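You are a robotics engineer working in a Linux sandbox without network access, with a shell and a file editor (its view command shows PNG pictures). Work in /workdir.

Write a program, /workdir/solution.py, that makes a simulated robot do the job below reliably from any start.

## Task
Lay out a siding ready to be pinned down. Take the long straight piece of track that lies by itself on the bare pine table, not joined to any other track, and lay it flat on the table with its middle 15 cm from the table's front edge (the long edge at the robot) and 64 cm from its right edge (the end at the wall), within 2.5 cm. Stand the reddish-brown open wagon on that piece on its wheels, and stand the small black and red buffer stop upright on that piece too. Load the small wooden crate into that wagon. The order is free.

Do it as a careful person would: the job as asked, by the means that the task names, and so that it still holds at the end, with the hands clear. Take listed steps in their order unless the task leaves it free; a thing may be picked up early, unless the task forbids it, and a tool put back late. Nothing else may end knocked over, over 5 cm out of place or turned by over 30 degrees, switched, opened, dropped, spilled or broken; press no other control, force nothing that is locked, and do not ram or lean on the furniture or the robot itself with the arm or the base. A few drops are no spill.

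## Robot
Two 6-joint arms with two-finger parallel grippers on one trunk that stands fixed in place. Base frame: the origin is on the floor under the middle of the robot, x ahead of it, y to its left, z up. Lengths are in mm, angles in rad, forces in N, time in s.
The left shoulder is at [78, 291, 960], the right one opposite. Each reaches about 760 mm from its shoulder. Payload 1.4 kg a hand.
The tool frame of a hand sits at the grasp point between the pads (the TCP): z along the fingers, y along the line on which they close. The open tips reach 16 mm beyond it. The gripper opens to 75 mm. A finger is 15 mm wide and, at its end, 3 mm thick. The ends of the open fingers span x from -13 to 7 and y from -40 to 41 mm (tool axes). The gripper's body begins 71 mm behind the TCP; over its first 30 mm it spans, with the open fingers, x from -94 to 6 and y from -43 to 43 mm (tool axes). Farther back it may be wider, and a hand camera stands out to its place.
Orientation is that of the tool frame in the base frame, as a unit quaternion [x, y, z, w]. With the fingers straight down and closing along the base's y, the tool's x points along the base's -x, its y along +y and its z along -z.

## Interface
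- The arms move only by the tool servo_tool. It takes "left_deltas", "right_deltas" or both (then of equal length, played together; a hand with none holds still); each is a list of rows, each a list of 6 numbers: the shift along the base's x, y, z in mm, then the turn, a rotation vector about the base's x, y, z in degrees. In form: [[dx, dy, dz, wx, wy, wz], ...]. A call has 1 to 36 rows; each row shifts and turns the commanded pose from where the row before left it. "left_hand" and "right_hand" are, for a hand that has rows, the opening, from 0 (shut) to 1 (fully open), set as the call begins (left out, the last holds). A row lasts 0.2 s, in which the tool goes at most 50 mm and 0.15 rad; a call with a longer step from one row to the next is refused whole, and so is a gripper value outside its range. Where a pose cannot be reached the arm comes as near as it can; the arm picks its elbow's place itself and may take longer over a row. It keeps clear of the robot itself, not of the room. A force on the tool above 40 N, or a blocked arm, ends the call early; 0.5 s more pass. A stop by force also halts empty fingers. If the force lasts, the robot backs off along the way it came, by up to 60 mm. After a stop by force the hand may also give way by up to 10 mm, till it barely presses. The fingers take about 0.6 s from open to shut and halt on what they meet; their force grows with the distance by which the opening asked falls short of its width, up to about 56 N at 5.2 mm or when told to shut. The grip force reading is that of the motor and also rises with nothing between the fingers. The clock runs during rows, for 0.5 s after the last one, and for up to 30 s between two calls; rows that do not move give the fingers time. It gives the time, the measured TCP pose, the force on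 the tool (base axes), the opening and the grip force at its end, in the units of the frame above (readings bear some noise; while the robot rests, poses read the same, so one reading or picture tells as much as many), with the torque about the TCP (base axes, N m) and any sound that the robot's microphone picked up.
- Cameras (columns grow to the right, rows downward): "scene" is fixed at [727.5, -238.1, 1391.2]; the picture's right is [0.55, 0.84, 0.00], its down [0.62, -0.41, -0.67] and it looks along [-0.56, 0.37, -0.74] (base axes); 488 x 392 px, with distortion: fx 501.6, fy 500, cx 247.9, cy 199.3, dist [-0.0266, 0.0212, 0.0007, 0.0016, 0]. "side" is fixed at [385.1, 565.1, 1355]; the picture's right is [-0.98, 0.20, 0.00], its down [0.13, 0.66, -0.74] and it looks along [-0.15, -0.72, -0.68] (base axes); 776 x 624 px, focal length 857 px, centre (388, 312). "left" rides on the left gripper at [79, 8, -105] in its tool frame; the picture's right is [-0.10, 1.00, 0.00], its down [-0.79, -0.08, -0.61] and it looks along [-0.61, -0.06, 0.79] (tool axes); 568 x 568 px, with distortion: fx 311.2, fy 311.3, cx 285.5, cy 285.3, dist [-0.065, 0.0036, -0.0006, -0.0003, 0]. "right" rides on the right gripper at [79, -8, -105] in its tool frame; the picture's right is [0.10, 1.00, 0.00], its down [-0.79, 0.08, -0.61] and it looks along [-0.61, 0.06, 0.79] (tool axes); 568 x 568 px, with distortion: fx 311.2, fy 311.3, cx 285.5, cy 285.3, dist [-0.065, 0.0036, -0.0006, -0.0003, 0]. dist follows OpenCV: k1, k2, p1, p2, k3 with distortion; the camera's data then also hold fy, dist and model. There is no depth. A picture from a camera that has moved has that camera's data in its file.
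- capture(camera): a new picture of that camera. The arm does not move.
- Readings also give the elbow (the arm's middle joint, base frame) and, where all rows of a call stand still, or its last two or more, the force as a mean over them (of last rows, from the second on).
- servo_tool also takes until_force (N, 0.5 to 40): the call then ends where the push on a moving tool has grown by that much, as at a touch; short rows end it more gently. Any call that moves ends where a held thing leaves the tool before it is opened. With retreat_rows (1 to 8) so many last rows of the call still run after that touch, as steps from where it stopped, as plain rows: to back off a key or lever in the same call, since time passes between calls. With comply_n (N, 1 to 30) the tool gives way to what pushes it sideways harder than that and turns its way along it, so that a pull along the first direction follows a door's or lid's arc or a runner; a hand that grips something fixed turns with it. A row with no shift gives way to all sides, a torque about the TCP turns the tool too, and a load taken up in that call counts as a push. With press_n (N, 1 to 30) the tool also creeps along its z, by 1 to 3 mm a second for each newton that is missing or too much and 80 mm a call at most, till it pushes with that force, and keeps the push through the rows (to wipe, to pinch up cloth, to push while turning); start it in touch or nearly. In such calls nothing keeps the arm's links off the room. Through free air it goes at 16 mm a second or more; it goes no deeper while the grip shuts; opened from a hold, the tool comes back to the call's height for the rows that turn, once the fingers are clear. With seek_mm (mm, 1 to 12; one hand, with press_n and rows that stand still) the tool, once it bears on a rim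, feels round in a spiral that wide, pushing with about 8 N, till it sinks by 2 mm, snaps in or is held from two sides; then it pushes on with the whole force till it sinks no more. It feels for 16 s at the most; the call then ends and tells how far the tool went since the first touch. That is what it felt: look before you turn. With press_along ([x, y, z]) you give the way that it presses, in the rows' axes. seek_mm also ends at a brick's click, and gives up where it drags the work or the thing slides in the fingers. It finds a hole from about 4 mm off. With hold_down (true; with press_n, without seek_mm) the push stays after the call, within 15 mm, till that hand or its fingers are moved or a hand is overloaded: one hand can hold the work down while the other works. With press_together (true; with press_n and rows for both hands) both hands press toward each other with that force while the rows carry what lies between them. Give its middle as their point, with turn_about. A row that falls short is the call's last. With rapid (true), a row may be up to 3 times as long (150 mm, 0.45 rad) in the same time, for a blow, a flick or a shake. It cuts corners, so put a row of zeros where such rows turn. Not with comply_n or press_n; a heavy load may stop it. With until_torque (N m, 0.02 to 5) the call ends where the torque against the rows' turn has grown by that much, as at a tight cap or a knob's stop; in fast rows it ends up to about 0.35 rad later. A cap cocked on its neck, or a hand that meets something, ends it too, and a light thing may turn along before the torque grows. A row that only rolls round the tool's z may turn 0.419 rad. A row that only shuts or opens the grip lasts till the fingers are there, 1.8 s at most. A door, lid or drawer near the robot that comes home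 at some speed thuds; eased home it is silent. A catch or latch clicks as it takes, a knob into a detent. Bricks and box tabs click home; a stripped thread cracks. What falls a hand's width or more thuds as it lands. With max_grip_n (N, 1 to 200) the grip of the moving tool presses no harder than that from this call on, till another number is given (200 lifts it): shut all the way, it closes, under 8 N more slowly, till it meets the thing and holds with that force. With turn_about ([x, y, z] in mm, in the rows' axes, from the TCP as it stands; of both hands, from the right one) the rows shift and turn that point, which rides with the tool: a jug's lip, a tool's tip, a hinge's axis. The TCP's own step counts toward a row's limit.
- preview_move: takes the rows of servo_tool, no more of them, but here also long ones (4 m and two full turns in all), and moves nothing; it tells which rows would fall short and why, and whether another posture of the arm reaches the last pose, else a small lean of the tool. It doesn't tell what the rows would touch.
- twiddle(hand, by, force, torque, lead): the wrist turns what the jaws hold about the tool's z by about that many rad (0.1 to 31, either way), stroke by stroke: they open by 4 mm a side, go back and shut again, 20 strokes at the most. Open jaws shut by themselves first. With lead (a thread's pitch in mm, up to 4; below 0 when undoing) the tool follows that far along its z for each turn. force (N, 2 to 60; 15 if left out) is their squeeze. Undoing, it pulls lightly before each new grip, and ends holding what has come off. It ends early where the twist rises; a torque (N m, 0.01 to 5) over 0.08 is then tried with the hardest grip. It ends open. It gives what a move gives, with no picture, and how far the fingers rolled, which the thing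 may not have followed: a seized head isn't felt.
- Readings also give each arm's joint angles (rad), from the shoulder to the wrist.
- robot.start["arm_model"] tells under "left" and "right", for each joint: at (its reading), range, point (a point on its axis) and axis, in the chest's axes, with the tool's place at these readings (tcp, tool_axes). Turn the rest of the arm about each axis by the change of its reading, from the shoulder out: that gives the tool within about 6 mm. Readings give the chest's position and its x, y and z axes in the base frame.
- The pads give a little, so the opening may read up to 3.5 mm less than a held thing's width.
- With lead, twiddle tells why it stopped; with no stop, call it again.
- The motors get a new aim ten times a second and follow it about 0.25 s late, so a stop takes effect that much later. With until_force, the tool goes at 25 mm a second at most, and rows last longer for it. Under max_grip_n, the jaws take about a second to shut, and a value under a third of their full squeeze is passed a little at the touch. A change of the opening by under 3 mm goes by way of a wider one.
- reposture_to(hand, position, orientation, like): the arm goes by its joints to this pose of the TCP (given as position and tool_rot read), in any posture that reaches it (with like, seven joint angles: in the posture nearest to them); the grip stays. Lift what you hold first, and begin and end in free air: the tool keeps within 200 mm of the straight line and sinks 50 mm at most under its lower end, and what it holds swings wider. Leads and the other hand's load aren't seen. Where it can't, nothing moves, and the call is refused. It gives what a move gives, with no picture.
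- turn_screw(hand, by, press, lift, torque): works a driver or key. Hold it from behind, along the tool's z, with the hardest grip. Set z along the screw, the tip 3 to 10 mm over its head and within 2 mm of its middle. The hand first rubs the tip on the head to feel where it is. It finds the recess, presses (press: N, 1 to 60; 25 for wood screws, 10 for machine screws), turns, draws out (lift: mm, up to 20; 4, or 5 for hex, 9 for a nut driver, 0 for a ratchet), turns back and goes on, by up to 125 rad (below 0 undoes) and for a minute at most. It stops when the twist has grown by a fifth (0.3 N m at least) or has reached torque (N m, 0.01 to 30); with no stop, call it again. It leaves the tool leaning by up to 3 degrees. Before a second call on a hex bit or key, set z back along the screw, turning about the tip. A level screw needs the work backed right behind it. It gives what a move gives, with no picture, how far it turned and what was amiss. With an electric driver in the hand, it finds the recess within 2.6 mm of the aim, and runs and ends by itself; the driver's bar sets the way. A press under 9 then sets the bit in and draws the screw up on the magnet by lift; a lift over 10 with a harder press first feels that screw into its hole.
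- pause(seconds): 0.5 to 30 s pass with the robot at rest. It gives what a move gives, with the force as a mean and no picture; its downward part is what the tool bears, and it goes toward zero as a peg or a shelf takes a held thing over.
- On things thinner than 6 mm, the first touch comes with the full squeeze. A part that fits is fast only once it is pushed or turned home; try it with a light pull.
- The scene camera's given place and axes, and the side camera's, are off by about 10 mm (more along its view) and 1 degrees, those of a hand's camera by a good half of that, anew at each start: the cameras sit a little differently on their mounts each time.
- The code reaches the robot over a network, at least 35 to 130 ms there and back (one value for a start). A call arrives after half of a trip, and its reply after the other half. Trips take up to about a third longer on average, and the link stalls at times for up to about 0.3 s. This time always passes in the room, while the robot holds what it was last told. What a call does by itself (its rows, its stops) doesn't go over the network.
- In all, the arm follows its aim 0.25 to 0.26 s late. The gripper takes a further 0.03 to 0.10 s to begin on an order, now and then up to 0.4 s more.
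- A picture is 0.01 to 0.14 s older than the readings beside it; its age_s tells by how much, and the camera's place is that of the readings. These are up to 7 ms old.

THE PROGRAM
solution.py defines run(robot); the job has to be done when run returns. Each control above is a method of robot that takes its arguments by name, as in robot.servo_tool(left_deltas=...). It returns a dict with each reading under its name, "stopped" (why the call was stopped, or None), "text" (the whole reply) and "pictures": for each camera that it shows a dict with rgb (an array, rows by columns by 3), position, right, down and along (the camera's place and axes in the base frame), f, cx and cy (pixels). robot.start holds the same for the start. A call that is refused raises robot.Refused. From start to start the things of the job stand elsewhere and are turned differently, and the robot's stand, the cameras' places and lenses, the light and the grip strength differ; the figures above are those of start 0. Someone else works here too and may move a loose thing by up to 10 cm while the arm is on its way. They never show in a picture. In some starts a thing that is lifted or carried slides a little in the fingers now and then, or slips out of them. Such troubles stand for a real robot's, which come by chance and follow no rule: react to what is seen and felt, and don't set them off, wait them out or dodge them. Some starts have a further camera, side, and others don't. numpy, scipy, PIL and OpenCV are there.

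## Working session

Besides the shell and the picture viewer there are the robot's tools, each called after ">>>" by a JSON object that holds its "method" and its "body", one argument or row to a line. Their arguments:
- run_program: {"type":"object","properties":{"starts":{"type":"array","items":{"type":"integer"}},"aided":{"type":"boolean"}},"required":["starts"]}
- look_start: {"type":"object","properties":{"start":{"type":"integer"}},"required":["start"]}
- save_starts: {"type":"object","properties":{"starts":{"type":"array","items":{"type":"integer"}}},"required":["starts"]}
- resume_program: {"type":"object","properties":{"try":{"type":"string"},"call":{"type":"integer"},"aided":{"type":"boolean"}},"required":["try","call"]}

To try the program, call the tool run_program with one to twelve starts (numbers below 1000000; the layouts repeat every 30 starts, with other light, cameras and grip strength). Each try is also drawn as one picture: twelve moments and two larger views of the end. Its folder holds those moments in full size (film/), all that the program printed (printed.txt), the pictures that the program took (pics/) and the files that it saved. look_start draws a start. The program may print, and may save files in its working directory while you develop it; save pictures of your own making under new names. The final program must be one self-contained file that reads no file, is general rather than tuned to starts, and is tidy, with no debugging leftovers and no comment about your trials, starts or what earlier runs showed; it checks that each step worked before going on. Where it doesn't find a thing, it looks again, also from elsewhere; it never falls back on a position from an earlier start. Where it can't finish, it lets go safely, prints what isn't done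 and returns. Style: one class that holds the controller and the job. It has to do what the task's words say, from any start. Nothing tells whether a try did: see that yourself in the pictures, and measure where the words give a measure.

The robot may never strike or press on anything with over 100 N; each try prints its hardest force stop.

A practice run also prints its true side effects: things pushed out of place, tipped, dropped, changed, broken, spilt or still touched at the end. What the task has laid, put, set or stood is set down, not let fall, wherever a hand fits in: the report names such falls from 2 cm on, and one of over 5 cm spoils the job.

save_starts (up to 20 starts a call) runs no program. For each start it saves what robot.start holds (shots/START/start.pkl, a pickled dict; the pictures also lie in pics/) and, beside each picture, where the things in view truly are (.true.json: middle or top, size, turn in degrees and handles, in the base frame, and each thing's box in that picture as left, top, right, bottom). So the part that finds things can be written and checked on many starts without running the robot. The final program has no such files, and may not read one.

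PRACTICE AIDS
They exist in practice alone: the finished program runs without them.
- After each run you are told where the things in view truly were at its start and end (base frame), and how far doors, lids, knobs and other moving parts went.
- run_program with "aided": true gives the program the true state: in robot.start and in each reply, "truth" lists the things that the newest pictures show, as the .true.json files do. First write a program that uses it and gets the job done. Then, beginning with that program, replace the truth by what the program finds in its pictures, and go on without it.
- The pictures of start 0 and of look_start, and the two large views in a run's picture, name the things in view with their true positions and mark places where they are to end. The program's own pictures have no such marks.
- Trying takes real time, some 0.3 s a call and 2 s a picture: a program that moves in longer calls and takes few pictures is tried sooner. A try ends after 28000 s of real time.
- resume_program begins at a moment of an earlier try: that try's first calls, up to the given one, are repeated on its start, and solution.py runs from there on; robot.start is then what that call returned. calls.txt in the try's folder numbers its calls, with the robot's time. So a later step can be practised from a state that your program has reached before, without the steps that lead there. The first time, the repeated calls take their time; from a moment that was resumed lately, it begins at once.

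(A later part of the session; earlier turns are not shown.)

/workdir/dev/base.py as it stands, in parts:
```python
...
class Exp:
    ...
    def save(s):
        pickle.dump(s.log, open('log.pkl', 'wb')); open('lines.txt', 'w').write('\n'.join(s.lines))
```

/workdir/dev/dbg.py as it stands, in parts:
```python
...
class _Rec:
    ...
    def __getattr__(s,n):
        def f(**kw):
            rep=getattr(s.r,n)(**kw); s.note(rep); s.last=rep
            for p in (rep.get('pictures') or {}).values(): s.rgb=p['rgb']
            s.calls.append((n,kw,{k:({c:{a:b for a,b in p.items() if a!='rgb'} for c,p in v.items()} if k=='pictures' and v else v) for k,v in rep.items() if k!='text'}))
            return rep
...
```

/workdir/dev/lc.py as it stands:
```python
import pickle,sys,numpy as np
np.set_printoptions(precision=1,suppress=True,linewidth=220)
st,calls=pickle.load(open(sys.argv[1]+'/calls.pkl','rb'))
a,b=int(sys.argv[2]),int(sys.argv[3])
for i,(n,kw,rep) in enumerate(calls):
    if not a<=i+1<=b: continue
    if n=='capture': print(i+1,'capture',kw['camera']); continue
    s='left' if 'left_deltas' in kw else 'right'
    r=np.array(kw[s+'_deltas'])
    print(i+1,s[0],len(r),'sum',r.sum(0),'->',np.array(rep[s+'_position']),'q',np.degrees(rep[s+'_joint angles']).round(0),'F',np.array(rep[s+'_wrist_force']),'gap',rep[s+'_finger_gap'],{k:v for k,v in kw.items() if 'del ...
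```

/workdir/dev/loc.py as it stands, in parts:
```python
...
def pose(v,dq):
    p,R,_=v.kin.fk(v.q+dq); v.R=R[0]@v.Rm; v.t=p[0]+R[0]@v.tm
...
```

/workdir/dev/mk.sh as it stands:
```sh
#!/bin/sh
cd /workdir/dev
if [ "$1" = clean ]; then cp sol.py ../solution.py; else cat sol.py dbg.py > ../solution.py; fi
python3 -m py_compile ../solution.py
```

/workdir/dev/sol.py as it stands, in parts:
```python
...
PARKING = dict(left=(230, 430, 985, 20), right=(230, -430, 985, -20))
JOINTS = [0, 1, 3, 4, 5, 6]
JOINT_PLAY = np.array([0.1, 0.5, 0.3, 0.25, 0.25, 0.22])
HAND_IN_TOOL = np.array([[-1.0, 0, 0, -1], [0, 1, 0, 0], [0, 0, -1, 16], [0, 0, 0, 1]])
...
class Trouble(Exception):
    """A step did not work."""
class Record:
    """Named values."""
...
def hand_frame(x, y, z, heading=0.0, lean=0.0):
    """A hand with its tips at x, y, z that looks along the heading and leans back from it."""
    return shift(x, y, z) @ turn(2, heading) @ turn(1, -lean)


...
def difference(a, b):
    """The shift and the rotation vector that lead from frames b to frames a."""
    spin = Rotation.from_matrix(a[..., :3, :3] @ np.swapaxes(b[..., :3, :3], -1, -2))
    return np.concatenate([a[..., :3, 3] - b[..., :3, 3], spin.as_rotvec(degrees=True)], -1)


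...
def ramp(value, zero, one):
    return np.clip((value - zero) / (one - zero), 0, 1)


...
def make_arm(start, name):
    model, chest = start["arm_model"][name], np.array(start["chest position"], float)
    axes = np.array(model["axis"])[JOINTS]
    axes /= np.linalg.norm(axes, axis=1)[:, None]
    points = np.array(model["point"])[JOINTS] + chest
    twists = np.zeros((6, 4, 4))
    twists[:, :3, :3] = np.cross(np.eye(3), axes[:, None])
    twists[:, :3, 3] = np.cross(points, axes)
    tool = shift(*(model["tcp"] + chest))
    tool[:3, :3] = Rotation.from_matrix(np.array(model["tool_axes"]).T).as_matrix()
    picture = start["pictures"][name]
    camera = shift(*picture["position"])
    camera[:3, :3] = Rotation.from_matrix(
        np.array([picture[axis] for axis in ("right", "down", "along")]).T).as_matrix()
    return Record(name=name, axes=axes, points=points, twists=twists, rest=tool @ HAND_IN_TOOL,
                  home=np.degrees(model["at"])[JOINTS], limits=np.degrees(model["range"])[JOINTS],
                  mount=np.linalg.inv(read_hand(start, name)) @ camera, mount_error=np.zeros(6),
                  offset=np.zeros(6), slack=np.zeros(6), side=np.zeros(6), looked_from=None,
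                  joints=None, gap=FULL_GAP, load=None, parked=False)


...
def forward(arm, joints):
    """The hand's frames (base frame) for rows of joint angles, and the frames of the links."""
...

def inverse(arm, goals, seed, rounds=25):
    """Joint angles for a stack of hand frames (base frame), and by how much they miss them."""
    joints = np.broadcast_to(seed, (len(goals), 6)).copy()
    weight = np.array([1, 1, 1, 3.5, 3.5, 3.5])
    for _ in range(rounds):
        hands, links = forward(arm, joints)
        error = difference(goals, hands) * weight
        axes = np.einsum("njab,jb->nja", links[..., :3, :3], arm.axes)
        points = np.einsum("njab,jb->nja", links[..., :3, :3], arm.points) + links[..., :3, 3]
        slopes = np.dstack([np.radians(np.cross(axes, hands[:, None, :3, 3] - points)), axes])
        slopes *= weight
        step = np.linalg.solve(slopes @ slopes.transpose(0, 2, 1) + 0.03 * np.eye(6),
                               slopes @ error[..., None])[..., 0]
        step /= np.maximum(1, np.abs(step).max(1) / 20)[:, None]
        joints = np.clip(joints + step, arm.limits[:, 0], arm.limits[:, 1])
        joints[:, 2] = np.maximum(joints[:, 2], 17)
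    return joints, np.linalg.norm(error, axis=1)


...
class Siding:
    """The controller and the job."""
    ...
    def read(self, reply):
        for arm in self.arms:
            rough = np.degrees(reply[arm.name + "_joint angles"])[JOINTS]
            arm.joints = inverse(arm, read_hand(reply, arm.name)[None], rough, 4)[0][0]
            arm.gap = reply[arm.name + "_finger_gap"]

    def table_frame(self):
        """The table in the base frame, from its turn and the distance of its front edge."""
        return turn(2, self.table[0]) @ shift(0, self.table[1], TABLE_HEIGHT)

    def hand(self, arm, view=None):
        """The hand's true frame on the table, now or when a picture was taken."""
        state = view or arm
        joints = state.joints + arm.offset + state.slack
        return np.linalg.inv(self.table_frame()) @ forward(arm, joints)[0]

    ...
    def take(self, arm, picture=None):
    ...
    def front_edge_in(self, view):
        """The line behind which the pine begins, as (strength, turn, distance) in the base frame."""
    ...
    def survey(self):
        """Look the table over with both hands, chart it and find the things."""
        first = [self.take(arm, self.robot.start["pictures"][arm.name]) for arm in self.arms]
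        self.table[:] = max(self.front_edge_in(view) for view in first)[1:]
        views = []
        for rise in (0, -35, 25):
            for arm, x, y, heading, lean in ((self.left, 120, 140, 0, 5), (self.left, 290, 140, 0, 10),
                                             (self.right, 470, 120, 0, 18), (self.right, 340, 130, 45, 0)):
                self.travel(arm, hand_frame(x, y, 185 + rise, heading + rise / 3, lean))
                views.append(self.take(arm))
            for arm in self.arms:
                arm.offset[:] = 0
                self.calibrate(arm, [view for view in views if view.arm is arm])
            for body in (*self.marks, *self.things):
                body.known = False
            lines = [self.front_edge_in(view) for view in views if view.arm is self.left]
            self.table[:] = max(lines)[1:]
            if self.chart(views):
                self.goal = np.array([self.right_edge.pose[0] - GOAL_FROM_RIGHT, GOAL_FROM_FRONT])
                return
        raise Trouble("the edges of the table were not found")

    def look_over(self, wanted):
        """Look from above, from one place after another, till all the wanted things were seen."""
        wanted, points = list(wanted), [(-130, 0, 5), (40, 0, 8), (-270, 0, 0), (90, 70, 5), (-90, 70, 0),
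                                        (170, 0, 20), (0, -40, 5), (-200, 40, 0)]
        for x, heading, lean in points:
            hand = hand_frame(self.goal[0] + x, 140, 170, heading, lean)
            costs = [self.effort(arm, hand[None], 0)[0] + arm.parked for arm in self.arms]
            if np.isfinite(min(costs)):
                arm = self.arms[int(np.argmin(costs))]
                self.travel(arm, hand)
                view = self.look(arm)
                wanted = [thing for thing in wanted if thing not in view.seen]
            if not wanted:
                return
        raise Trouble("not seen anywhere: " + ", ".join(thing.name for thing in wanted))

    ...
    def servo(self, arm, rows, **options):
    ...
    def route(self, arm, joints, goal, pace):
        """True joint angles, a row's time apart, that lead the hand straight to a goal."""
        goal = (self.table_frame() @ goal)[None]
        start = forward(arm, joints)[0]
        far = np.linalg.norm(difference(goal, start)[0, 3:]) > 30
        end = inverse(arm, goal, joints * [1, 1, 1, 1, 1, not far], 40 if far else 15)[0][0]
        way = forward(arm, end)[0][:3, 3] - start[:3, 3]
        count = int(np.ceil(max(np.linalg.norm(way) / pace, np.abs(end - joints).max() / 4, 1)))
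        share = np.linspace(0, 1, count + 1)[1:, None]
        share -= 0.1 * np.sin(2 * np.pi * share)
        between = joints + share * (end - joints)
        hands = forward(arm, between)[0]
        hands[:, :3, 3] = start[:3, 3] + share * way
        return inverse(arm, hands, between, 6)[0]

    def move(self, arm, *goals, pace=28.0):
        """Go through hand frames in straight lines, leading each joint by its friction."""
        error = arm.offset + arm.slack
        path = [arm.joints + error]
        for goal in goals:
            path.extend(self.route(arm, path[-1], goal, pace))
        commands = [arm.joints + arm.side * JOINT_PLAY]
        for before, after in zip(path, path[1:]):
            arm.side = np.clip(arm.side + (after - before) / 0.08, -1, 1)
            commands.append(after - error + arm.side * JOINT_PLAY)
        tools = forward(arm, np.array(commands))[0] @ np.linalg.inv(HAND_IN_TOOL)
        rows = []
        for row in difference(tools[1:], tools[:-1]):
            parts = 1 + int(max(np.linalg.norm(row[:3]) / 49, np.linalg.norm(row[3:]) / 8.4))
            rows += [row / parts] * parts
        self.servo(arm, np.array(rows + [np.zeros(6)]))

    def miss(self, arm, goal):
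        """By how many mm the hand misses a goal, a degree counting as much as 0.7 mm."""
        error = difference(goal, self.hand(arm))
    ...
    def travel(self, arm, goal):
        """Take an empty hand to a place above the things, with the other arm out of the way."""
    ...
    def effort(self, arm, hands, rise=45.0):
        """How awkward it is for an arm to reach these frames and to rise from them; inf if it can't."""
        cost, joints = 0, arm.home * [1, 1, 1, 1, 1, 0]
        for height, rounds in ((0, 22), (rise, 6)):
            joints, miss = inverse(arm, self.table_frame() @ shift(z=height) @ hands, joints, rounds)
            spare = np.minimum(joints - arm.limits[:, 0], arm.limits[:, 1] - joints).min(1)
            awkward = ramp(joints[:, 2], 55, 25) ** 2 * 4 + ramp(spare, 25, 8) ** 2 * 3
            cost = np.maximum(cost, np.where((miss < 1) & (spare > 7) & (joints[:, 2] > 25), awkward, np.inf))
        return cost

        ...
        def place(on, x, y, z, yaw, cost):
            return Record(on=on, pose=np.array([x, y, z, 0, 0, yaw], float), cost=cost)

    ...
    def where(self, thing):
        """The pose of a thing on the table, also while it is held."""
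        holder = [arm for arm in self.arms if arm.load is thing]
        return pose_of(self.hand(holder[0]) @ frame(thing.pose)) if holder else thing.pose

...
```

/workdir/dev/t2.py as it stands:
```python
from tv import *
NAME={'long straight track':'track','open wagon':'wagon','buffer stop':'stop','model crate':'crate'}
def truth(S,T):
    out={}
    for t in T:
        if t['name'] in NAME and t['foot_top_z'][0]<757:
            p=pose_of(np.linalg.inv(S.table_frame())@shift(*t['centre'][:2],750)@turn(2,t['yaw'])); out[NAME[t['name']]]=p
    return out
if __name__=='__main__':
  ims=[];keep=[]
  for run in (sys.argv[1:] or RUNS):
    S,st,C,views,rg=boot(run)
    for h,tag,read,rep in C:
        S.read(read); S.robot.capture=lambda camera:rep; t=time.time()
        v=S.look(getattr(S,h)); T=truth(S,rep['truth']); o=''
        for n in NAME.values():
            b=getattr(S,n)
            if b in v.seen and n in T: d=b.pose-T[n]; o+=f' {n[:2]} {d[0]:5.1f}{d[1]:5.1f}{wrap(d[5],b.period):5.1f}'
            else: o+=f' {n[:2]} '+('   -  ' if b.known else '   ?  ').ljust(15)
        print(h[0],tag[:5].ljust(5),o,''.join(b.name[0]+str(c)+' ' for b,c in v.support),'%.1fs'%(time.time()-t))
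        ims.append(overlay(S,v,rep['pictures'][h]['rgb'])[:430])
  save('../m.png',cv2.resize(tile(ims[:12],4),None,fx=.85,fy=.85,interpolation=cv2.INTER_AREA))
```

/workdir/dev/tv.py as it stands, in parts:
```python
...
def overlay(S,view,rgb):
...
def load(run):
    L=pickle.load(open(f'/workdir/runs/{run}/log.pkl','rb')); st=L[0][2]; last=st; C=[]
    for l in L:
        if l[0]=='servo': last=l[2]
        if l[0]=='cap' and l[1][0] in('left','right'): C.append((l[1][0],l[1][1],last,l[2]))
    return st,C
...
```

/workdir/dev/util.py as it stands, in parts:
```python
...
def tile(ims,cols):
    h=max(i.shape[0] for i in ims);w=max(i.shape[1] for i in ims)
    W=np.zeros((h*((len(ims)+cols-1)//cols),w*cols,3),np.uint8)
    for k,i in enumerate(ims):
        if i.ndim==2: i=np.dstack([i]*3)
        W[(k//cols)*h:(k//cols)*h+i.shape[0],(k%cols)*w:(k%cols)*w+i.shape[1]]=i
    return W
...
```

View /workdir/m.png

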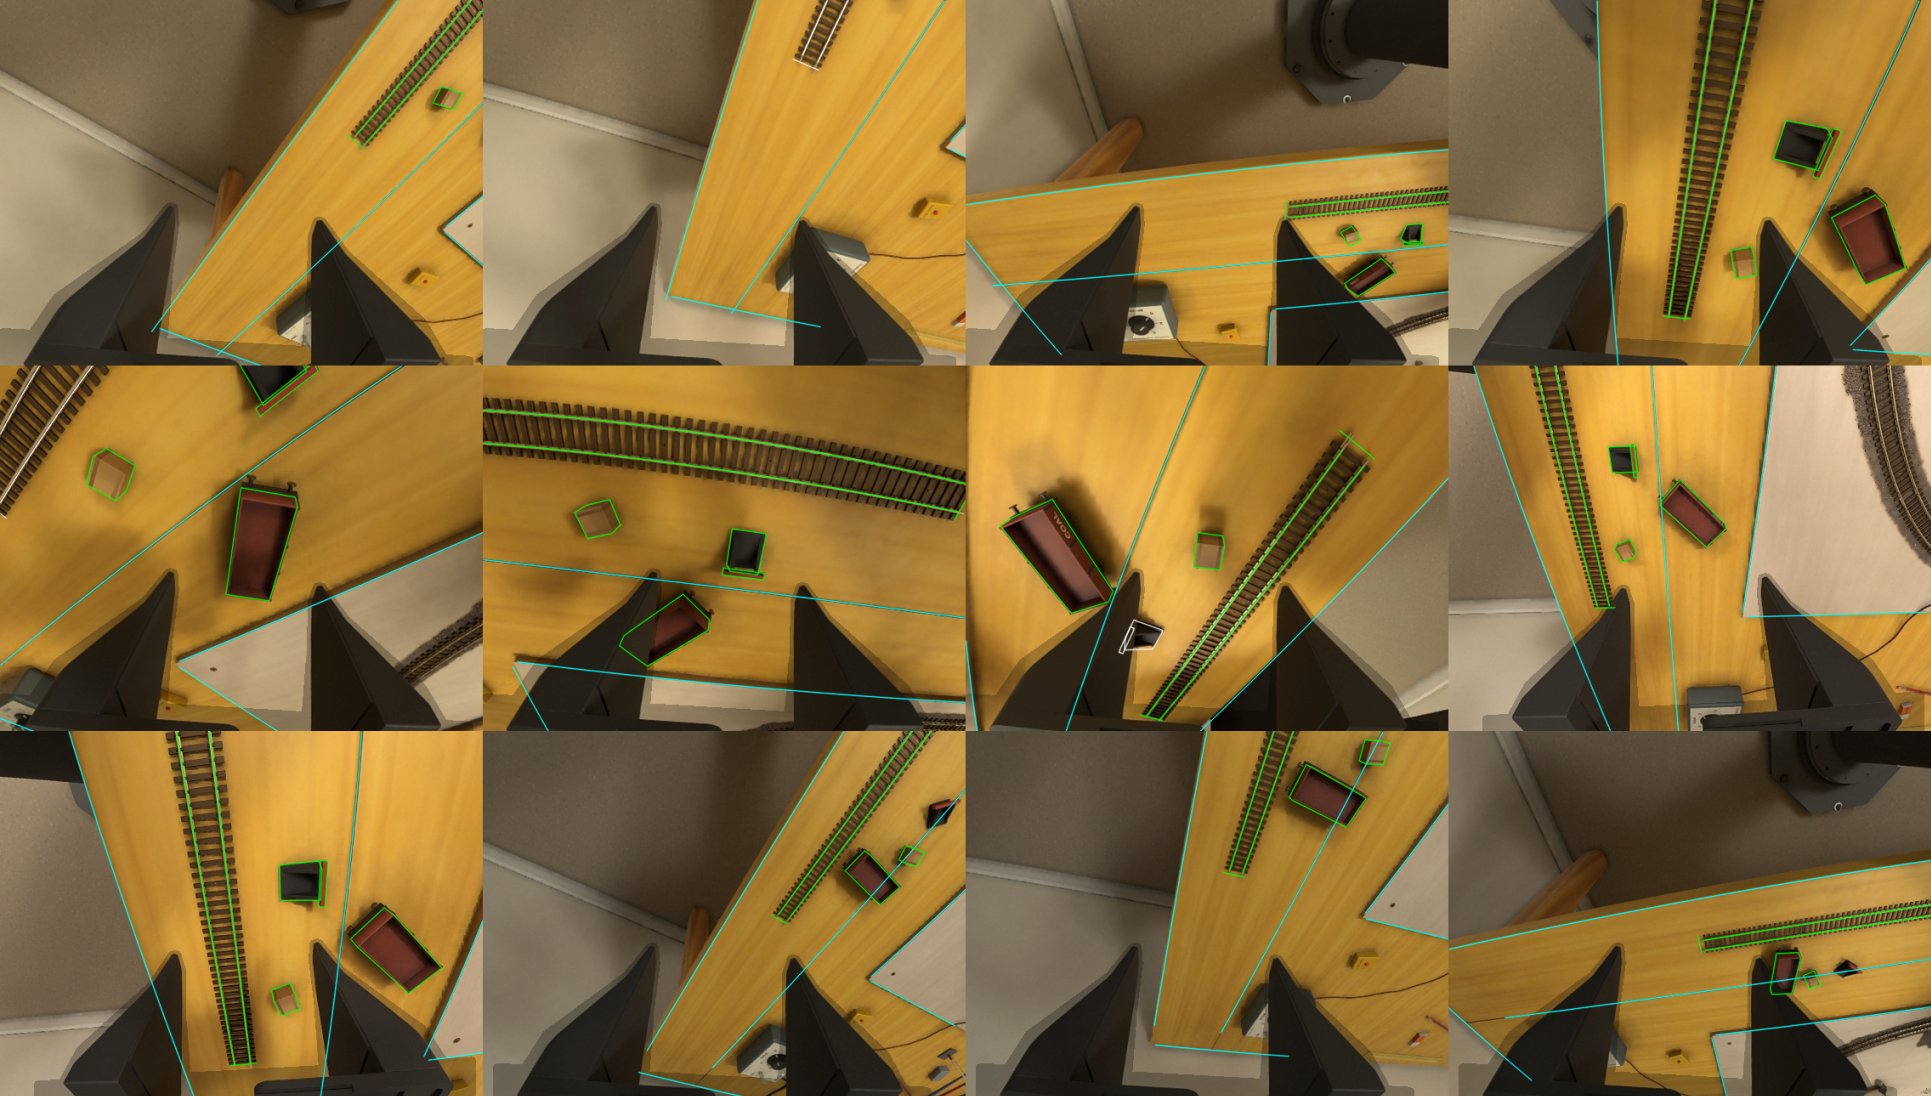

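```bash
cd /workdir/dev; python3 - <<'E'
import sys; sys.path.insert(0,'/workdir/dev')
from tv import *
import glob
run='/workdir/runs/006_start0'
st,calls=pickle.load(open(run+'/calls.pkl','rb'))
S=Siding(Record(start=st)); S.table[:]=-45,190
S.front.known=S.seam.known=S.board.known=True; S.seam.pose[1]=164; S.board.pose[:3]=400,273,10
ims=[]
for i,f in ((3,'004_left'),(5,'007_left'),(8,'012_right')):
    S.read(calls[i-2][2]); n=f[4:]; p=calls[i-1][2]['pictures'][n]; p['rgb']=cv2.imread(run+'/pics/'+f+'.png')[...,::-1].copy()
    v=S.take(getattr(S,n),p); ims.append(overlay(S,v,p['rgb']))
save('/workdir/m.png',tile(ims,3))
E
```

```text
(no output)
```

View /workdir/m.png

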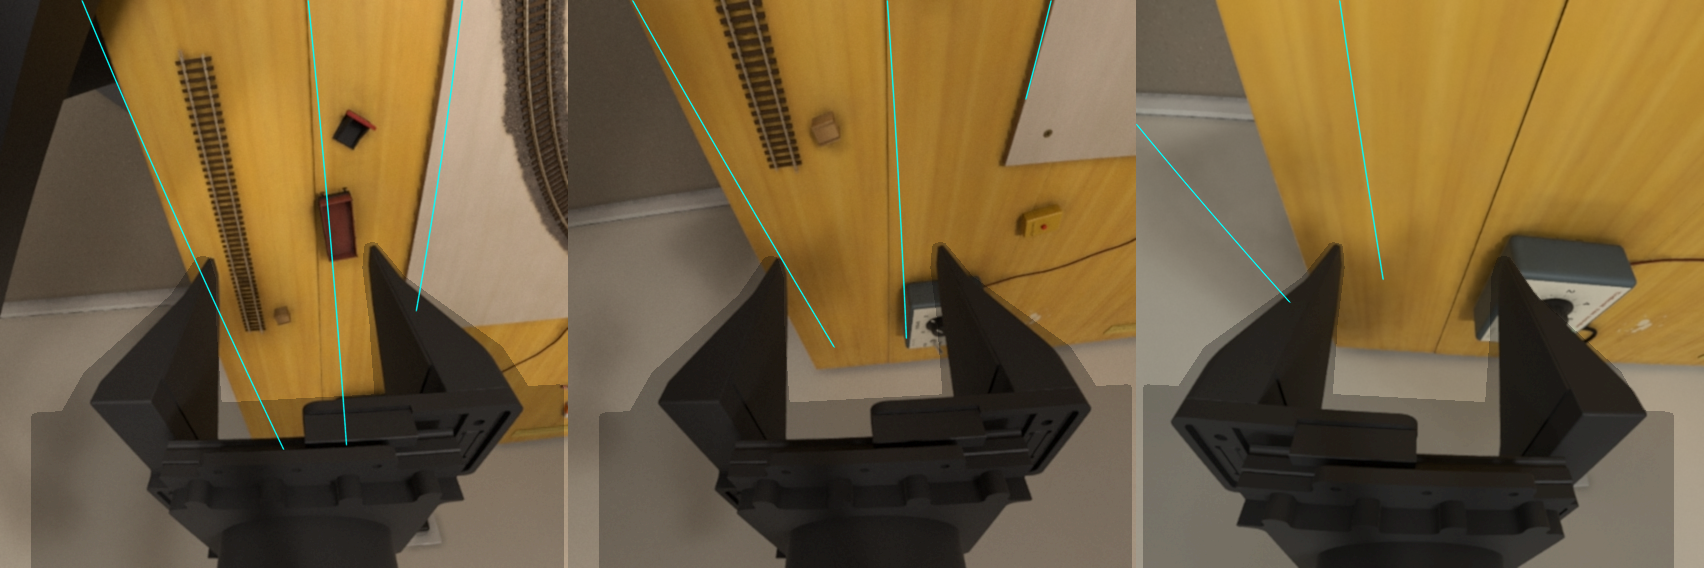

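```bash
cd /workdir/dev; cat > ed.py <<'E'
def sub(*pairs, f='/workdir/dev/sol.py'):
    s=open(f).read()
    for a,b in zip(pairs[::2],pairs[1::2]):
        assert s.count(a)==1,(s.count(a),a)
        s=s.replace(a,b)
    open(f,'w').write(s)
E
python3 - <<'E'
from ed import sub
sub('''    return Record(name=name, axes=axes, points=points, twists=twists, rest=tool @ HAND_IN_TOOL,
                  home=np.degrees(model["at"])[JOINTS], limits=np.degrees(model["range"])[JOINTS],
''','''    limits = np.degrees(model["range"])[JOINTS] + [7, -7]
    limits[2, 0] = LEAST_ELBOW
    return Record(name=name, axes=axes, points=points, twists=twists, rest=tool @ HAND_IN_TOOL,
                  home=np.degrees(model["at"])[JOINTS], limits=limits,
''',
'JOINTS = [0, 1, 3, 4, 5, 6]\n','JOINTS, LEAST_ELBOW = [0, 1, 3, 4, 5, 6], 26.0\n',
'''def inverse(arm, goals, seed, rounds=25):
    """Joint angles for a stack of hand frames (base frame), and by how much they miss them."""
    joints = np.broadcast_to(seed, (len(goals), 6)).copy()
    weight = np.array([1, 1, 1, 3.5, 3.5, 3.5])
''','''def inverse(arm, goals, seed, rounds=25, beyond=0):
    """Joint angles for a stack of hand frames (base frame), and by how much they miss them.

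    The joints keep clear of their ends; where that hinders, the hand leans to keep its place.
    """
    low, high = (arm.limits + [-beyond, beyond]).T
    joints = np.clip(np.broadcast_to(seed, (len(goals), 6)), low, high)
    weight = np.array([1, 1, 1, 0.5, 0.5, 0.5])
''',
'''        step = np.linalg.solve(slopes @ slopes.transpose(0, 2, 1) + 0.03 * np.eye(6),
''','''        pull = (slopes @ error[..., None])[..., 0]
        slopes[((joints <= low) & (pull < 0)) | ((joints >= high) & (pull > 0))] = 0
        step = np.linalg.solve(slopes @ slopes.transpose(0, 2, 1) + 0.01 * np.eye(6),
''',
'''        joints = np.clip(joints + step, arm.limits[:, 0], arm.limits[:, 1])
        joints[:, 2] = np.maximum(joints[:, 2], 17)
''','''        joints = np.clip(joints + step, low, high)
''',
'rough, 4)[0][0]','rough, 3, 20)[0][0]',
'''        first = [self.take(arm, self.robot.start["pictures"][arm.name]) for arm in self.arms]
        self.table[:] = max(self.front_edge_in(view) for view in first)[1:]
''','''        if not self.table.any():
            first = [self.take(arm, self.robot.start["pictures"][arm.name]) for arm in self.arms]
            self.table[:] = max(self.front_edge_in(view) for view in first)[1:]
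''',
'''((self.left, 120, 140, 0, 5), (self.left, 290, 140, 0, 10),
                                             (self.right, 470, 120, 0, 18), (self.right, 340, 130, 45, 0)):
                self.travel(arm, hand_frame(x, y, 185 + rise, heading + rise / 3, lean))''','''((self.left, 110, 120, 0, 5), (self.left, 250, 120, 0, 10),
                                             (self.right, 540, 40, 0, 12), (self.right, 320, 100, 45, 5)):
                self.travel(arm, hand_frame(x, y, 170 + rise, heading + rise / 3, lean))''',
'''            hand = hand_frame(self.goal[0] + x, 140, 170, heading, lean)
            costs = [self.effort(arm, hand[None], 0)[0] + arm.parked for arm in self.arms]
            if np.isfinite(min(costs)):
''','''            hand = hand_frame(self.goal[0] + x, 130, 160, heading, lean)
            costs = [inverse(arm, (self.table_frame() @ hand)[None], arm.home)[1][0] + 2 * arm.parked
                     for arm in self.arms]
            if min(costs) < 9:
''',
'''        way = forward(arm, end)[0][:3, 3] - start[:3, 3]
''','''        reached = forward(arm, end)[0][:3, 3]
        if np.linalg.norm(reached - goal[0, :3, 3]) > 15:
            raise Trouble(f"a place is out of the {arm.name} arm's reach")
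        way = reached - start[:3, 3]
''',
'''        self.servo(arm, np.array(rows + [np.zeros(6)]))
''','''        self.servo(arm, np.array(rows + [np.zeros(6)]))
        if np.linalg.norm((self.hand(arm) - goals[-1])[:3, 3]) > 35:
            raise Trouble(f"the {arm.name} arm did not get where it was sent")
''',
'''            awkward = ramp(joints[:, 2], 55, 25) ** 2 * 4 + ramp(spare, 25, 8) ** 2 * 3
            cost = np.maximum(cost, np.where((miss < 1) & (spare > 7) & (joints[:, 2] > 25), awkward, np.inf))
''','''            awkward = ramp(joints[:, 2], 55, LEAST_ELBOW) ** 2 * 2 + ramp(spare, 18, 0) ** 2 * 4
            cost = np.maximum(cost, np.where((miss < 0.5) & (spare > 0), awkward, np.inf))
''')
sub("s.calls.append((n,kw,{k:(","s.calls.append((n,kw,{'notes':[l for l in rep.get('text','').split('\\n') if not l.startswith(('left_','right_','chest','clock','truth')) and 'joints allow' not in l]}|{k:(",f='/workdir/dev/dbg.py')
sub("(rep['stopped'] or '')[:70])","' '.join(rep.get('notes',[]))[:150])",f='lc.py')
E
python3 - <<'E'
from tv import *
st,calls=pickle.load(open('/workdir/runs/006_start0/calls.pkl','rb'))
S=Siding(Record(start=st))
for d in (140,190,210):
    S.table[:]=-45,d
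    for rise in (0,25):
      for arm, x, y, heading, lean in ((S.left, 110, 120, 0, 5), (S.left, 250, 120, 0, 10),(S.right, 540, 40, 0, 12), (S.right, 320, 100, 45, 5)):
        g=S.table_frame()@hand_frame(x,y,170+rise,heading,lean)
        q,m=inverse(arm,g[None],arm.home); print(d,arm.name,q[0],m,difference(g,forward(arm,q[0])[0]))
E
cat t6.py | head -40
```

```text
140 left [ 44.    6.9 106.7  61.4  89.9  -1. ] [0.] [ 0. -0. -0.  0. -0. -0.]
140 left [44.3 33.4 70.5 66.1 89.9 -0.7] [0.] [ 0. -0.  0.  0.  0.  0.]
140 right [ 5.4 40.9 58.2 73.2 99.2 49.7] [0.] [ 0.  0.  0. -0.  0. -0.]
140 right [33.8 37.2 64.7 74.  92.8 33.7] [0.] [-0.  0.  0. -0.  0.  0.]
140 left [ 44.    6.3 101.7  67.   89.9  -1. ] [0.] [ 0. -0.  0. -0. -0. -0.]
140 left [44.3 33.7 64.3 71.9 89.9 -0.7] [0.] [ 0. -0.  0.  0.  0. -0.]
140 right [ 5.4 42.  50.5 79.8 99.2 49.7] [0.] [ 0.  0.  0. -0.  0. -0.]
140 right [33.8 37.8 57.9 80.1 92.8 33.7] [0.] [ 0. -0.  0. -0.  0.  0.]
190 left [ 34.8   8.  105.5  61.6  89.1 -10.2] [0.] [-0.  0.  0.  0.  0.  0.]
190 left [37.7 34.4 69.  66.7 88.7 -7.2] [0.] [0. 0. 0. 0. 0. 0.]
190 right [ 9.1 54.8 33.3 81.  99.7 53.4] [1.] [-11.   -1.8  -0.7  -0.6   3.7  -0.1]
190 right [35.  52.5 37.9 81.  92.8 34.9] [1.3] [-11.9  -8.3   0.4  -2.6   3.7   0. ]
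190 left [ 34.8   7.3 100.5  67.2  89.1 -10.2] [0.] [ 0.  0.  0.  0.  0. -0.]
190 left [37.7 34.8 62.7 72.6 88.7 -7.2] [0.] [ 0. -0.  0.  0.  0. -0.]
190 right [ 9.  49.3 37.9 81.  99.5 53. ] [26.2] [ 1.7  0.3  0.2 -0.8  4.5 -0.4]
190 right [34.9 46.5 42.9 81.  92.6 34.9] [2.7] [ 0.1  0.1  0.2 -3.3  4.3  0.1]
210 left [ 31.2   8.9 104.4  61.8  88.8 -13.8] [0.] [-0.  0.  0. -0.  0.  0.]
210 left [35.1 35.2 67.7 67.3 88.3 -9.8] [0.] [-0.  0.  0.  0.  0. -0.]
210 right [10.4 55.6 32.  81.  99.7 54.4] [17.5] [ 0.9  0.2  0.4 -0.9  4.3 -0.3]
210 right [35.3 58.5 26.7 81.  92.8 35.4] [3.2] [-22.5 -16.   -0.6  -5.7   7.9   0.1]
210 left [ 31.2   8.3  99.5  67.4  88.8 -13.8] [0.] [ 0. -0.  0. -0.  0.  0.]
210 left [35.1 35.7 61.2 73.2 88.3 -9.8] [0.] [ 0.  0. -0.  0.  0. -0.]
210 right [10.3 52.6 32.3 81.  99.6 54.2] [3.6] [ 0.3  0.1  0.2 -1.4  7.  -0.5]
210 right [35.3 57.9 26.  81.  92.8 35.4] [5.] [-24.6 -17.4  16.5  -6.5   8.9   0.2]
# offline planner test on the true layouts
from t2 import *
import json
for s in range(30):
    st=pickle.load(open(f'../shots/{s}/start.pkl','rb')); S=Siding(Record(start=st))
    import glob
    TT=[t for f in glob.glob(f'../shots/{s}/pics/*.true.json') for t in json.load(open(f))['things']]
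    tr=[t for t in TT if t['name'][:4]=='long' and t['centre'][2]<755][0]['centre']
    S.table[:]=-45,(tr[0]+tr[1])*.70711-70; T=truth(S,TT)
    if len(T)<4: print(s,'missing'); continue
    for n in T: getattr(S,n).pose[:]=T[n]; getattr(S,n).known=True
    S.goal=np.array([T['track'][0]+30,150]); S.board.pose[:3]=S.goal[0]+156,273,10
    S.look_over=lambda w:None; out=[]; t=time.time()
    def transfer(thing,aside=False):
        p=S.choose(thing,aside)
        if p is None: out.append('FAIL '+thing.name); raise Trouble
        lean=np.degrees(np.arccos(p.hold[2,2])); thing.pose[:]=pose_of(S.target(p.place)); thing.placed=S.stands(thing)
        out.append(f"{thing.name[:2]}{'' if thing.placed else '>'}:{p.arm.name[0]} c{p.cost:.0f} l{lean:.0f} g{p.gap-thing.grips[0][3]:.0f}")
        S.left.parked=p.arm is not S.left; S.right.parked=not S.left.parked
    S.transfer=transfer
    try:
        for k in range(12):
            if S.step(): break
    except Trouble: pass
    print(s,' | '.join(out),'%.0fs'%(time.time()-t))
```

```bash
cd /workdir/dev; python3 - <<'E'
from ed import sub
s=open('sol.py').read()
a=s.index('        pull = (slopes @ error[..., None])'); b=s.index('    return joints, np.linalg.norm(error, axis=1)')
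s=s[:a]+'''        normal, pull = slopes @ slopes.transpose(0, 2, 1) + 0.01 * np.eye(6), slopes @ error[..., None]
        for _ in range(3):
            step = np.linalg.solve(normal, pull)[..., 0]
            allowed = np.clip(joints + step, low, high) - joints
            stiff = 1e6 * (np.abs(allowed - step) > 0.01)
            if not stiff.any():
                break
            normal, pull = normal + stiff[..., None] * np.eye(6), pull + (stiff * allowed)[..., None]
        joints = joints + allowed / np.maximum(1, np.abs(allowed).max(1) / 20)[:, None]
'''+s[b:]
open('sol.py','w').write(s)
E
python3 - <<'E'
from tv import *
st,calls=pickle.load(open('/workdir/runs/006_start0/calls.pkl','rb'))
S=Siding(Record(start=st))
for d in (190,210):
    S.table[:]=-45,d
    for rise in (0,25):
      for arm, x, y, heading, lean in ((S.right, 540, 40, 0, 12), (S.right, 320, 100, 45, 5),(S.right, 360, 150, 45, 5),(S.left, 460, 150, 45, 5)):
        g=S.table_frame()@hand_frame(x,y,170+rise,heading,lean)
        q,m=inverse(arm,g[None],arm.home); print(d,arm.name,q[0],m,difference(g,forward(arm,q[0])[0]))
E
timeout 500 python3 t6.py | cut -c1-200
```

```text
190 right [ 9.  52.9 37.  81.  99.6 53.3] [1.] [ 0.1  0.   0.1 -0.4  2.  -0.2]
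190 right [35.  50.  42.4 81.  92.8 34.9] [1.2] [ 0.1  0.1  0.1 -1.5  2.   0. ]
190 right [31.9 58.9 26.  81.  94.5 39.9] [8.2] [ 4.1  2.4 -0.1 -5.   9.1  8.4]
190 left [35.8 61.3 26.  58.5 97.5 51. ] [45.6] [ 10.8 -17.   -9.3  18.9  25.  -16.1]
190 right [ 9.  49.6 37.5 81.  99.5 53.1] [2.4] [ 0.2  0.   0.1 -0.9  4.7 -0.4]
190 right [34.9 46.5 42.9 81.  92.6 34.9] [2.7] [ 0.1  0.1  0.2 -3.3  4.3  0.1]
190 right [31.7 56.  26.  81.  93.8 38.3] [8.4] [ 3.5  2.1  0.2 -6.9 11.1  6.8]
190 left [ 37.5  57.4  26.   73.6 105.3  91. ] [45.] [ 40.  -36.8  -4.8  16.9  19.9 -54.7]
210 right [ 9.6 59.  26.  81.  95.3 39.2] [11.2] [ -7.7  -1.    0.8  -2.5   4.7 -15.2]
210 right [35.3 53.4 36.3 81.  92.7 35.3] [2.7] [ 0.2  0.1  0.1 -3.2  4.2  0.1]
210 right [ 33.4  58.9  26.   81.  100.6  61.8] [19.9] [10.2  5.8 -0.5 -4.6 12.5 29.3]
210 left [34.3 61.2 26.  58.3 98.5 51. ] [48.] [ 12.9 -18.1 -10.1  18.   26.1 -17.9]
210 right [ 9.7 56.  26.  81.  95.3 37.9] [12.6] [ -8.5  -1.1   0.5  -2.4   7.5 -16.6]
210 right [35.2 56.1 26.  81.  88.  14.9] [27.2] [-19.7 -14.2   1.2  -8.1   9.6 -20.7]
210 right [33.  56.2 26.  81.  99.3 60.2] [19.6] [ 9.9  5.7  0.1 -7.1 13.5 27.9]
210 left [ 35.3  57.4  26.   73.6 104.1  91. ] [47.8] [ 43.6 -36.9  -5.   17.2  19.2 -56.6]
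0 wa>:l c1 l0 g20 | cr>:l c4 l16 g20 | tr:l c3 l0 g20 | wa:l c0 l0 g20 | bu:l c4 l24 g20 | cr:l c2 l8 g20 2s
1 bu>:l c1 l0 g20 | wa>:l c6 l32 g20 | tr:r c4 l0 g20 | wa:l c5 l24 g20 | bu:l c0 l0 g20 | cr:r c6 l32 g20 2s
2 cr>:r c6 l32 g20 | tr:r c3 l0 g20 | wa:r c9 l32 g20 | bu:l c3 l0 g20 | cr:l c4 l24 g20 1s
3 wa>:l c2 l8 g20 | bu>:l c2 l0 g20 | cr>:r c5 l24 g20 | tr:r c0 l0 g20 | wa:l c3 l8 g20 | bu:l c1 l0 g20 | cr:r c5 l24 g20 3s
4 cr>:l c1 l0 g20 | bu>:l c2 l0 g14 | wa>:l c2 l0 g20 | tr:r c2 l0 g20 | wa:l c2 l0 g20 | bu:r c2 l0 g20 | cr:l c2 l0 g20 4s
5 wa>:l c2 l0 g20 | cr>:l c5 l24 g20 | tr:r c2 l0 g20 | wa:l c2 l0 g20 | bu:l c0 l0 g20 | cr:l c4 l24 g20 3s
6 wa>:l c1 l0 g20 | bu>:l c2 l0 g20 | cr>:l c2 l0 g20 | tr:l c1 l0 g20 | wa:l c1 l0 g20 | bu:l c3 l24 g20 | cr:l c1 l0 g20 5s
7 bu>:l c1 l0 g20 | wa>:l c5 l32 g20 | cr>:r c6 l16 g20 | tr:r c0 l0 g20 | wa:l c5 l24 g20 | bu:l c3 l0 g20 | cr:l c1 l0 g20 3s
8 bu>:l c2 l0 g20 | cr>:l c5 l16 g20 | wa>:r c9 l16 g20 | tr:r c0 l0 g20 | wa:r c2 l0 g20 | bu:l c4 l0 g20 | cr:l c1 l0 g20 3s
9 wa>:l c5 l24 g20 | tr:r c2 l0 g20 | wa:l c4 l8 g20 | bu:l c1 l0 g20 | cr:l c5 l32 g20 1s
10 bu>:l c2 l0 g20 | wa>:l c3 l8 g20 | tr:r c2 l0 g20 | wa:l c3 l8 g20 | bu:l c0 l0 g20 | cr:r c4 l16 g20 2s
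11 wa>:l c2 l0 g20 | cr>:l c5 l16 g20 | tr:r c2 l0 g20 | wa:l c2 l0 g20 | bu:l c3 l0 g20 | cr:l c3 l16 g20 3s
12 bu>:l c2 l0 g20 | wa>:l c5 l16 g20 | tr:l c1 l0 g20 | wa:l c1 l0 g20 | bu:l c1 l0 g20 | cr:l c2 l16 g20 2s
13 bu>:l c2 l0 g20 | wa>:l c3 l0 g20 | tr:r c2 l0 g20 | wa:l c2 l0 g20 | bu:l c0 l0 g20 | cr:l c3 l16 g20 2s
14 wa>:l c3 l8 g20 | tr:r c2 l0 g20 | wa:l c2 l0 g20 | bu:l c1 l0 g20 | cr:l c2 l0 g20 1s
15 wa>:l c2 l0 g20 | tr:r c2 l0 g20 | wa:l c3 l0 g20 | bu:r c4 l24 g20 | cr:r c6 l32 g20 1s
16 wa>:l c3 l8 g20 | tr:r c2 l0 g20 | wa:l c2 l0 g20 | bu:l c3 l0 g20 | cr:r c6 l32 g20 1s
17 wa>:l c2 l0 g20 | bu>:l c2 l0 g20 | tr:r c2 l0 g20 | wa:l c2 l0 g20 | bu:l c1 l0 g20 | cr:l c4 l24 g20 2s
18 bu>:l c1 l0 g20 | wa>:l c2 l8 g20 | cr>:l c5 l24 g20 | tr:r c2 l0 g20 | wa:l c3 l8 g20 | bu:r c2 l0 g20 | cr:r c3 l24 g20 4s
19 wa>:l c2 l0 g20 | tr:r c2 l0 g20 | wa:l c3 l0 g20 | bu:r c4 l16 g20 | cr:r c4 l24 g20 1s
20 wa>:l c2 l0 g20 | cr>:l c4 l24 g20 | tr:r c2 l0 g20 | wa:l c2 l0 g20 | bu:l c1 l0 g20 | cr:l c3 l16 g20 2s
21 wa>:l c1 l0 g20 | tr:r c3 l0 g20 | wa:l c2 l0 g20 | bu:l c0 l0 g20 | cr:l c15 l32 g5 1s
22 wa>:l c1 l0 g20 | bu>:l c3 l0 g20 | tr:l c0 l0 g20 | wa:l c0 l0 g20 | bu:l c0 l0 g20 | cr:l c2 l16 g20 2s
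23 wa>:l c1 l0 g20 | cr>:r c6 l24 g20 | tr:r c0 l0 g20 | wa:l c3 l0 g20 | bu:l c9 l32 g10 | cr:r c5 l24 g20 2s
24 bu>:l c1 l0 g20 | cr>:l c3 l0 g20 | wa>:r c8 l0 g20 | tr:r c1 l0 g20 | wa:r c2 l0 g20 | bu:l c4 l0 g20 | cr:l c2 l0 g20 4s
25 cr>:l c2 l0 g20 | wa>:l c5 l24 g20 | tr:r c2 l0 g20 | wa:l c4 l16 g20 | bu:l c1 l0 g20 | cr:l c1 l0 g20 3s
26 cr>:l c2 l0 g20 | wa>:l c5 l24 g20 | tr:r c8 l0 g20 | wa:l c8 l24 g20 | bu:r c5 l8 g10 | cr:l c2 l0 g20 3s
27 wa>:l c1 l0 g20 | bu>:l c2 l0 g20 | cr>:l c4 l16 g20 | tr:l c0 l0 g20 | wa:l c0 l0 g20 | bu:l c0 l0 g20 | cr:l c2 l16 g20 5s
28 wa>:l c2 l0 g20 | cr>:l c3 l16 g20 | tr:r c2 l0 g20 | wa:l c3 l0 g20 | bu:l c7 l32 g20 | cr:l c3 l16 g20 2s
29 wa>:l c2 l0 g20 | cr>:l c4 l16 g20 | tr:r c3 l0 g20 | wa:l c2 l0 g20 | bu:l c1 l0 g20 | cr:l c3 l16 g20 2s
```

```bash
cd /workdir/dev; python3 - <<'E'
s=open('sol.py').read()
a=s.index('    weight = np.array([1, 1, 1, 0.5, 0.5, 0.5])'); b=s.index('        normal, pull = slopes @')
s=s[:a]+'''    for _ in range(rounds):
        hands, links = forward(arm, joints)
        axes = np.einsum("njab,jb->nja", links[..., :3, :3], arm.axes)
        points = np.einsum("njab,jb->nja", links[..., :3, :3], arm.points) + links[..., :3, 3]
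        weight = 3.5 * np.eye(3) - 3.0 * axes[:, 1, :, None] * axes[:, 1, None, :]
        error = difference(goals, hands)
        error[:, 3:] = (weight @ error[:, 3:, None])[..., 0]
        slopes = np.dstack([np.radians(np.cross(axes, hands[:, None, :3, 3] - points)), axes @ weight])
'''+s[b:]
s=s.replace("+ 0.01 * np.eye(6), slopes","+ 0.02 * np.eye(6), slopes")
open('sol.py','w').write(s)
E
python3 - <<'E'
from tv import *
st,calls=pickle.load(open('/workdir/runs/006_start0/calls.pkl','rb'))
S=Siding(Record(start=st))
for d in (190,210):
    S.table[:]=-45,d
    for rise in (0,25):
      for arm, x, y, heading, lean in ((S.right, 540, 40, 0, 12), (S.right, 320, 100, 45, 5),(S.right, 360, 150, 45, 5),(S.left, 460, 150, 45, 5)):
        g=S.table_frame()@hand_frame(x,y,170+rise,heading,lean)
        q,m=inverse(arm,g[None],arm.home); print(d,arm.name,q[0],m,difference(g,forward(arm,q[0])[0]))
E
```

```text
190 right [ 9.1 52.8 37.  81.  99.7 53.5] [1.] [ 0.1  0.   0.1 -0.3  2.  -0. ]
190 right [35.  50.  42.4 81.  92.9 34.9] [1.2] [ 0.1  0.1  0.1 -1.4  2.   0. ]
190 right [31.8 58.8 26.  81.  92.7 31.9] [9.7] [ 7.1  4.2 -0.4 -5.2  8.4  0.3]
190 left [35.9 63.3 26.  52.1 92.9 35.8] [17.4] [ 1.5 -1.1  0.7 20.3 28.  -0. ]
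190 right [ 9.1 49.5 37.5 81.  99.7 53.4] [2.4] [ 0.2  0.   0.1 -0.8  4.7 -0. ]
190 right [35.  46.5 42.9 81.  92.9 34.9] [2.7] [ 0.1  0.1  0.2 -3.1  4.5  0. ]
190 right [31.8 56.  26.  81.  92.7 31.9] [9.4] [ 5.9  3.6  0.2 -6.7 10.8  0.2]
190 left [35.9 60.9 26.  52.4 92.9 35.8] [18.5] [ 1.5 -1.1  0.8 21.5 29.7 -0. ]
210 right [10.4 55.7 31.9 81.  99.9 54.8] [2.3] [ 0.2  0.   0.1 -0.8  4.4 -0. ]
210 right [35.4 53.4 36.3 81.  92.9 35.3] [2.7] [ 0.2  0.1  0.1 -3.1  4.3  0. ]
210 right [32.3 58.7 26.  81.  92.9 33.1] [28.] [23.3 14.2 -1.8 -5.3  8.6  0.9]
210 left [34.1 63.4 26.  51.1 92.8 34.1] [17.8] [ 1.5 -1.1  0.7 19.8 29.2 -0. ]
210 right [10.2 56.2 26.  81.  99.6 53.8] [18.1] [-17.   -2.    0.8  -1.8   9.6  -0.9]
210 right [35.4 50.  36.8 81.  92.9 35.3] [4.1] [ 0.2  0.2  0.2 -4.7  6.6  0. ]
210 right [32.3 55.9 26.  81.  92.9 33. ] [27.] [22.3 13.5 -0.4 -6.8 10.9  0.9]
210 left [34.1 61.1 26.  51.4 92.8 34.1] [18.8] [ 1.6 -1.1  0.8 21.  30.9 -0. ]
```

```bash
cd /workdir/dev; python3 - <<'E'
from ed import sub
sub('''            stiff = 1e6 * (np.abs(allowed - step) > 0.01)
''','''            excess = np.abs(allowed - step)
            stiff = 1e6 * (excess >= np.maximum(excess.max(1, keepdims=True), 0.01))
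''')
E
cat > t7.py <<'E'
from tv import *
st,calls=pickle.load(open('/workdir/runs/006_start0/calls.pkl','rb'))
S=Siding(Record(start=st))
for d in (190,210):
    S.table[:]=-45,d
    for rise in (0,25):
      for arm, x, y, heading, lean in ((S.right, 540, 40, 0, 12), (S.right, 320, 100, 45, 5),(S.right, 360, 150, 45, 5),(S.left, 460, 150, 45, 5)):
        g=S.table_frame()@hand_frame(x,y,170+rise,heading,lean)
        q,m=inverse(arm,g[None],arm.home); print(d,arm.name,q[0],m,difference(g,forward(arm,q[0])[0]))
E
python3 t7.py; ./mk.sh
```

```text
190 right [ 9.1 52.8 37.  81.  99.7 53.5] [1.] [ 0.1  0.   0.1 -0.3  2.  -0. ]
190 right [35.  50.  42.4 81.  92.9 34.9] [1.2] [ 0.1  0.1  0.1 -1.4  2.   0. ]
190 right [31.7 59.  26.  79.2 92.6 31.7] [5.8] [ 0.5  0.3  0.3 -6.   9.8  0. ]
190 left [35.9 63.3 26.  52.1 92.9 35.8] [17.4] [ 1.5 -1.1  0.7 20.3 28.  -0. ]
190 right [ 9.1 49.5 37.5 81.  99.7 53.4] [2.4] [ 0.2  0.   0.1 -0.8  4.7 -0. ]
190 right [35.  46.5 42.9 81.  92.9 34.9] [2.7] [ 0.1  0.1  0.2 -3.1  4.5  0. ]
190 right [31.7 56.1 26.  79.6 92.6 31.7] [7.1] [ 0.6  0.4  0.4 -7.4 11.9  0. ]
190 left [35.9 60.9 26.  52.4 92.9 35.8] [18.5] [ 1.5 -1.1  0.8 21.5 29.7 -0. ]
210 right [10.4 55.7 31.9 81.  99.9 54.8] [2.3] [ 0.2  0.   0.1 -0.8  4.4 -0. ]
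210 right [35.4 53.4 36.3 81.  92.9 35.3] [2.7] [ 0.2  0.1  0.1 -3.1  4.3  0. ]
210 right [32.2 59.4 26.  74.9 92.7 32.1] [7.8] [ 0.7  0.4  0.4 -8.3 13.1  0. ]
210 left [34.1 63.4 26.  51.1 92.8 34.1] [17.8] [ 1.5 -1.1  0.7 19.8 29.2 -0. ]
210 right [10.4 52.5 32.4 81.  99.9 54.8] [3.6] [ 0.3  0.1  0.2 -1.3  7.1 -0. ]
210 right [35.4 50.  36.8 81.  92.9 35.3] [4.1] [ 0.2  0.2  0.2 -4.7  6.6  0. ]
210 right [32.2 56.6 26.  75.2 92.7 32.1] [9.] [ 0.8  0.5  0.5 -9.6 15.2  0. ]
210 left [34.1 61.1 26.  51.4 92.8 34.1] [18.8] [ 1.6 -1.1  0.8 21.  30.9 -0. ]
```

>>> {"method": "run_program", "body": {
  "starts": [0],
  "aided": true
}}

```text
start 0: the program ran to its end; ended at 1063 s after 348 calls; force stops 0; side effects: none; picture: runs/009_start0/film.png
truly, at the start (base frame, mm): long straight track middle [339.0, 28.0, 752.0], turned -45.0 degrees; open wagon middle [420.0, 113.0, 766.0], turned 142.0 degrees; buffer stop middle [363.0, 188.0, 759.0], turned -77.0 degrees; model crate middle [463.0, -34.0, 758.0], turned 149.0 degrees; brown wagon bed top [420.0, 113.0, 767.0], turned 142.0 degrees; curved track middle [450.0, 341.0, 762.0], turned -22.0 degrees; long straight track middle [185.0, 539.0, 762.0], turned -45.0 degrees
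truly, at the end (base frame, mm): long straight track middle [339.0, 28.0, 752.0], turned -45.0 degrees; open wagon middle [420.0, 113.0, 766.0], turned 142.0 degrees; buffer stop middle [363.0, 188.0, 759.0], turned -77.0 degrees; model crate middle [463.0, -34.0, 758.0], turned 149.0 degrees; brown wagon bed top [420.0, 113.0, 767.0], turned 142.0 degrees; long straight track middle [185.0, 539.0, 762.0], turned -45.0 degrees; model locomotive middle [111.0, 613.0, 791.0], turned -45.0 degrees; curved track middle [450.0, 341.0, 762.0], turned -22.0 degrees; thin-nosed pliers middle [238.0, 730.0, 765.0], turned 17.0 degrees; pliers handle middle [236.0, 748.0, 765.0], turned to 11.0 degrees (shut 11.0, open 0.0)
truly, parts that move: speed knob turns from 0 (shut) to 270 (open) degrees: 0 at the start, 0 to 0 on the way, 0 at the end; pliers handle turns from 11 (shut) to 0 (open) degrees: 11 at the start, 11 to 11 on the way, 11 at the end; direction switch turns from -22 (shut) to 22 (open) degrees: -22 at the start, -22 to -22 on the way, -22 at the end
the edges of the table were not found
the right arm did not get where it was sent
the edges of the table were not found
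the edges of the table were not found
the edges of the table were not found
the edges of the table were not found
the right arm did not get where it was sent
the right arm did not get where it was sent
the right arm did not get where it was sent
the edges of the table were not found
the right arm did not get where it was sent
Not done: the track is not in its place, the wagon is not in its place, the buffer stop is not in its place, the crate is not in its place
calls 348 pics 127 clock 1062.5 cpu 186
```

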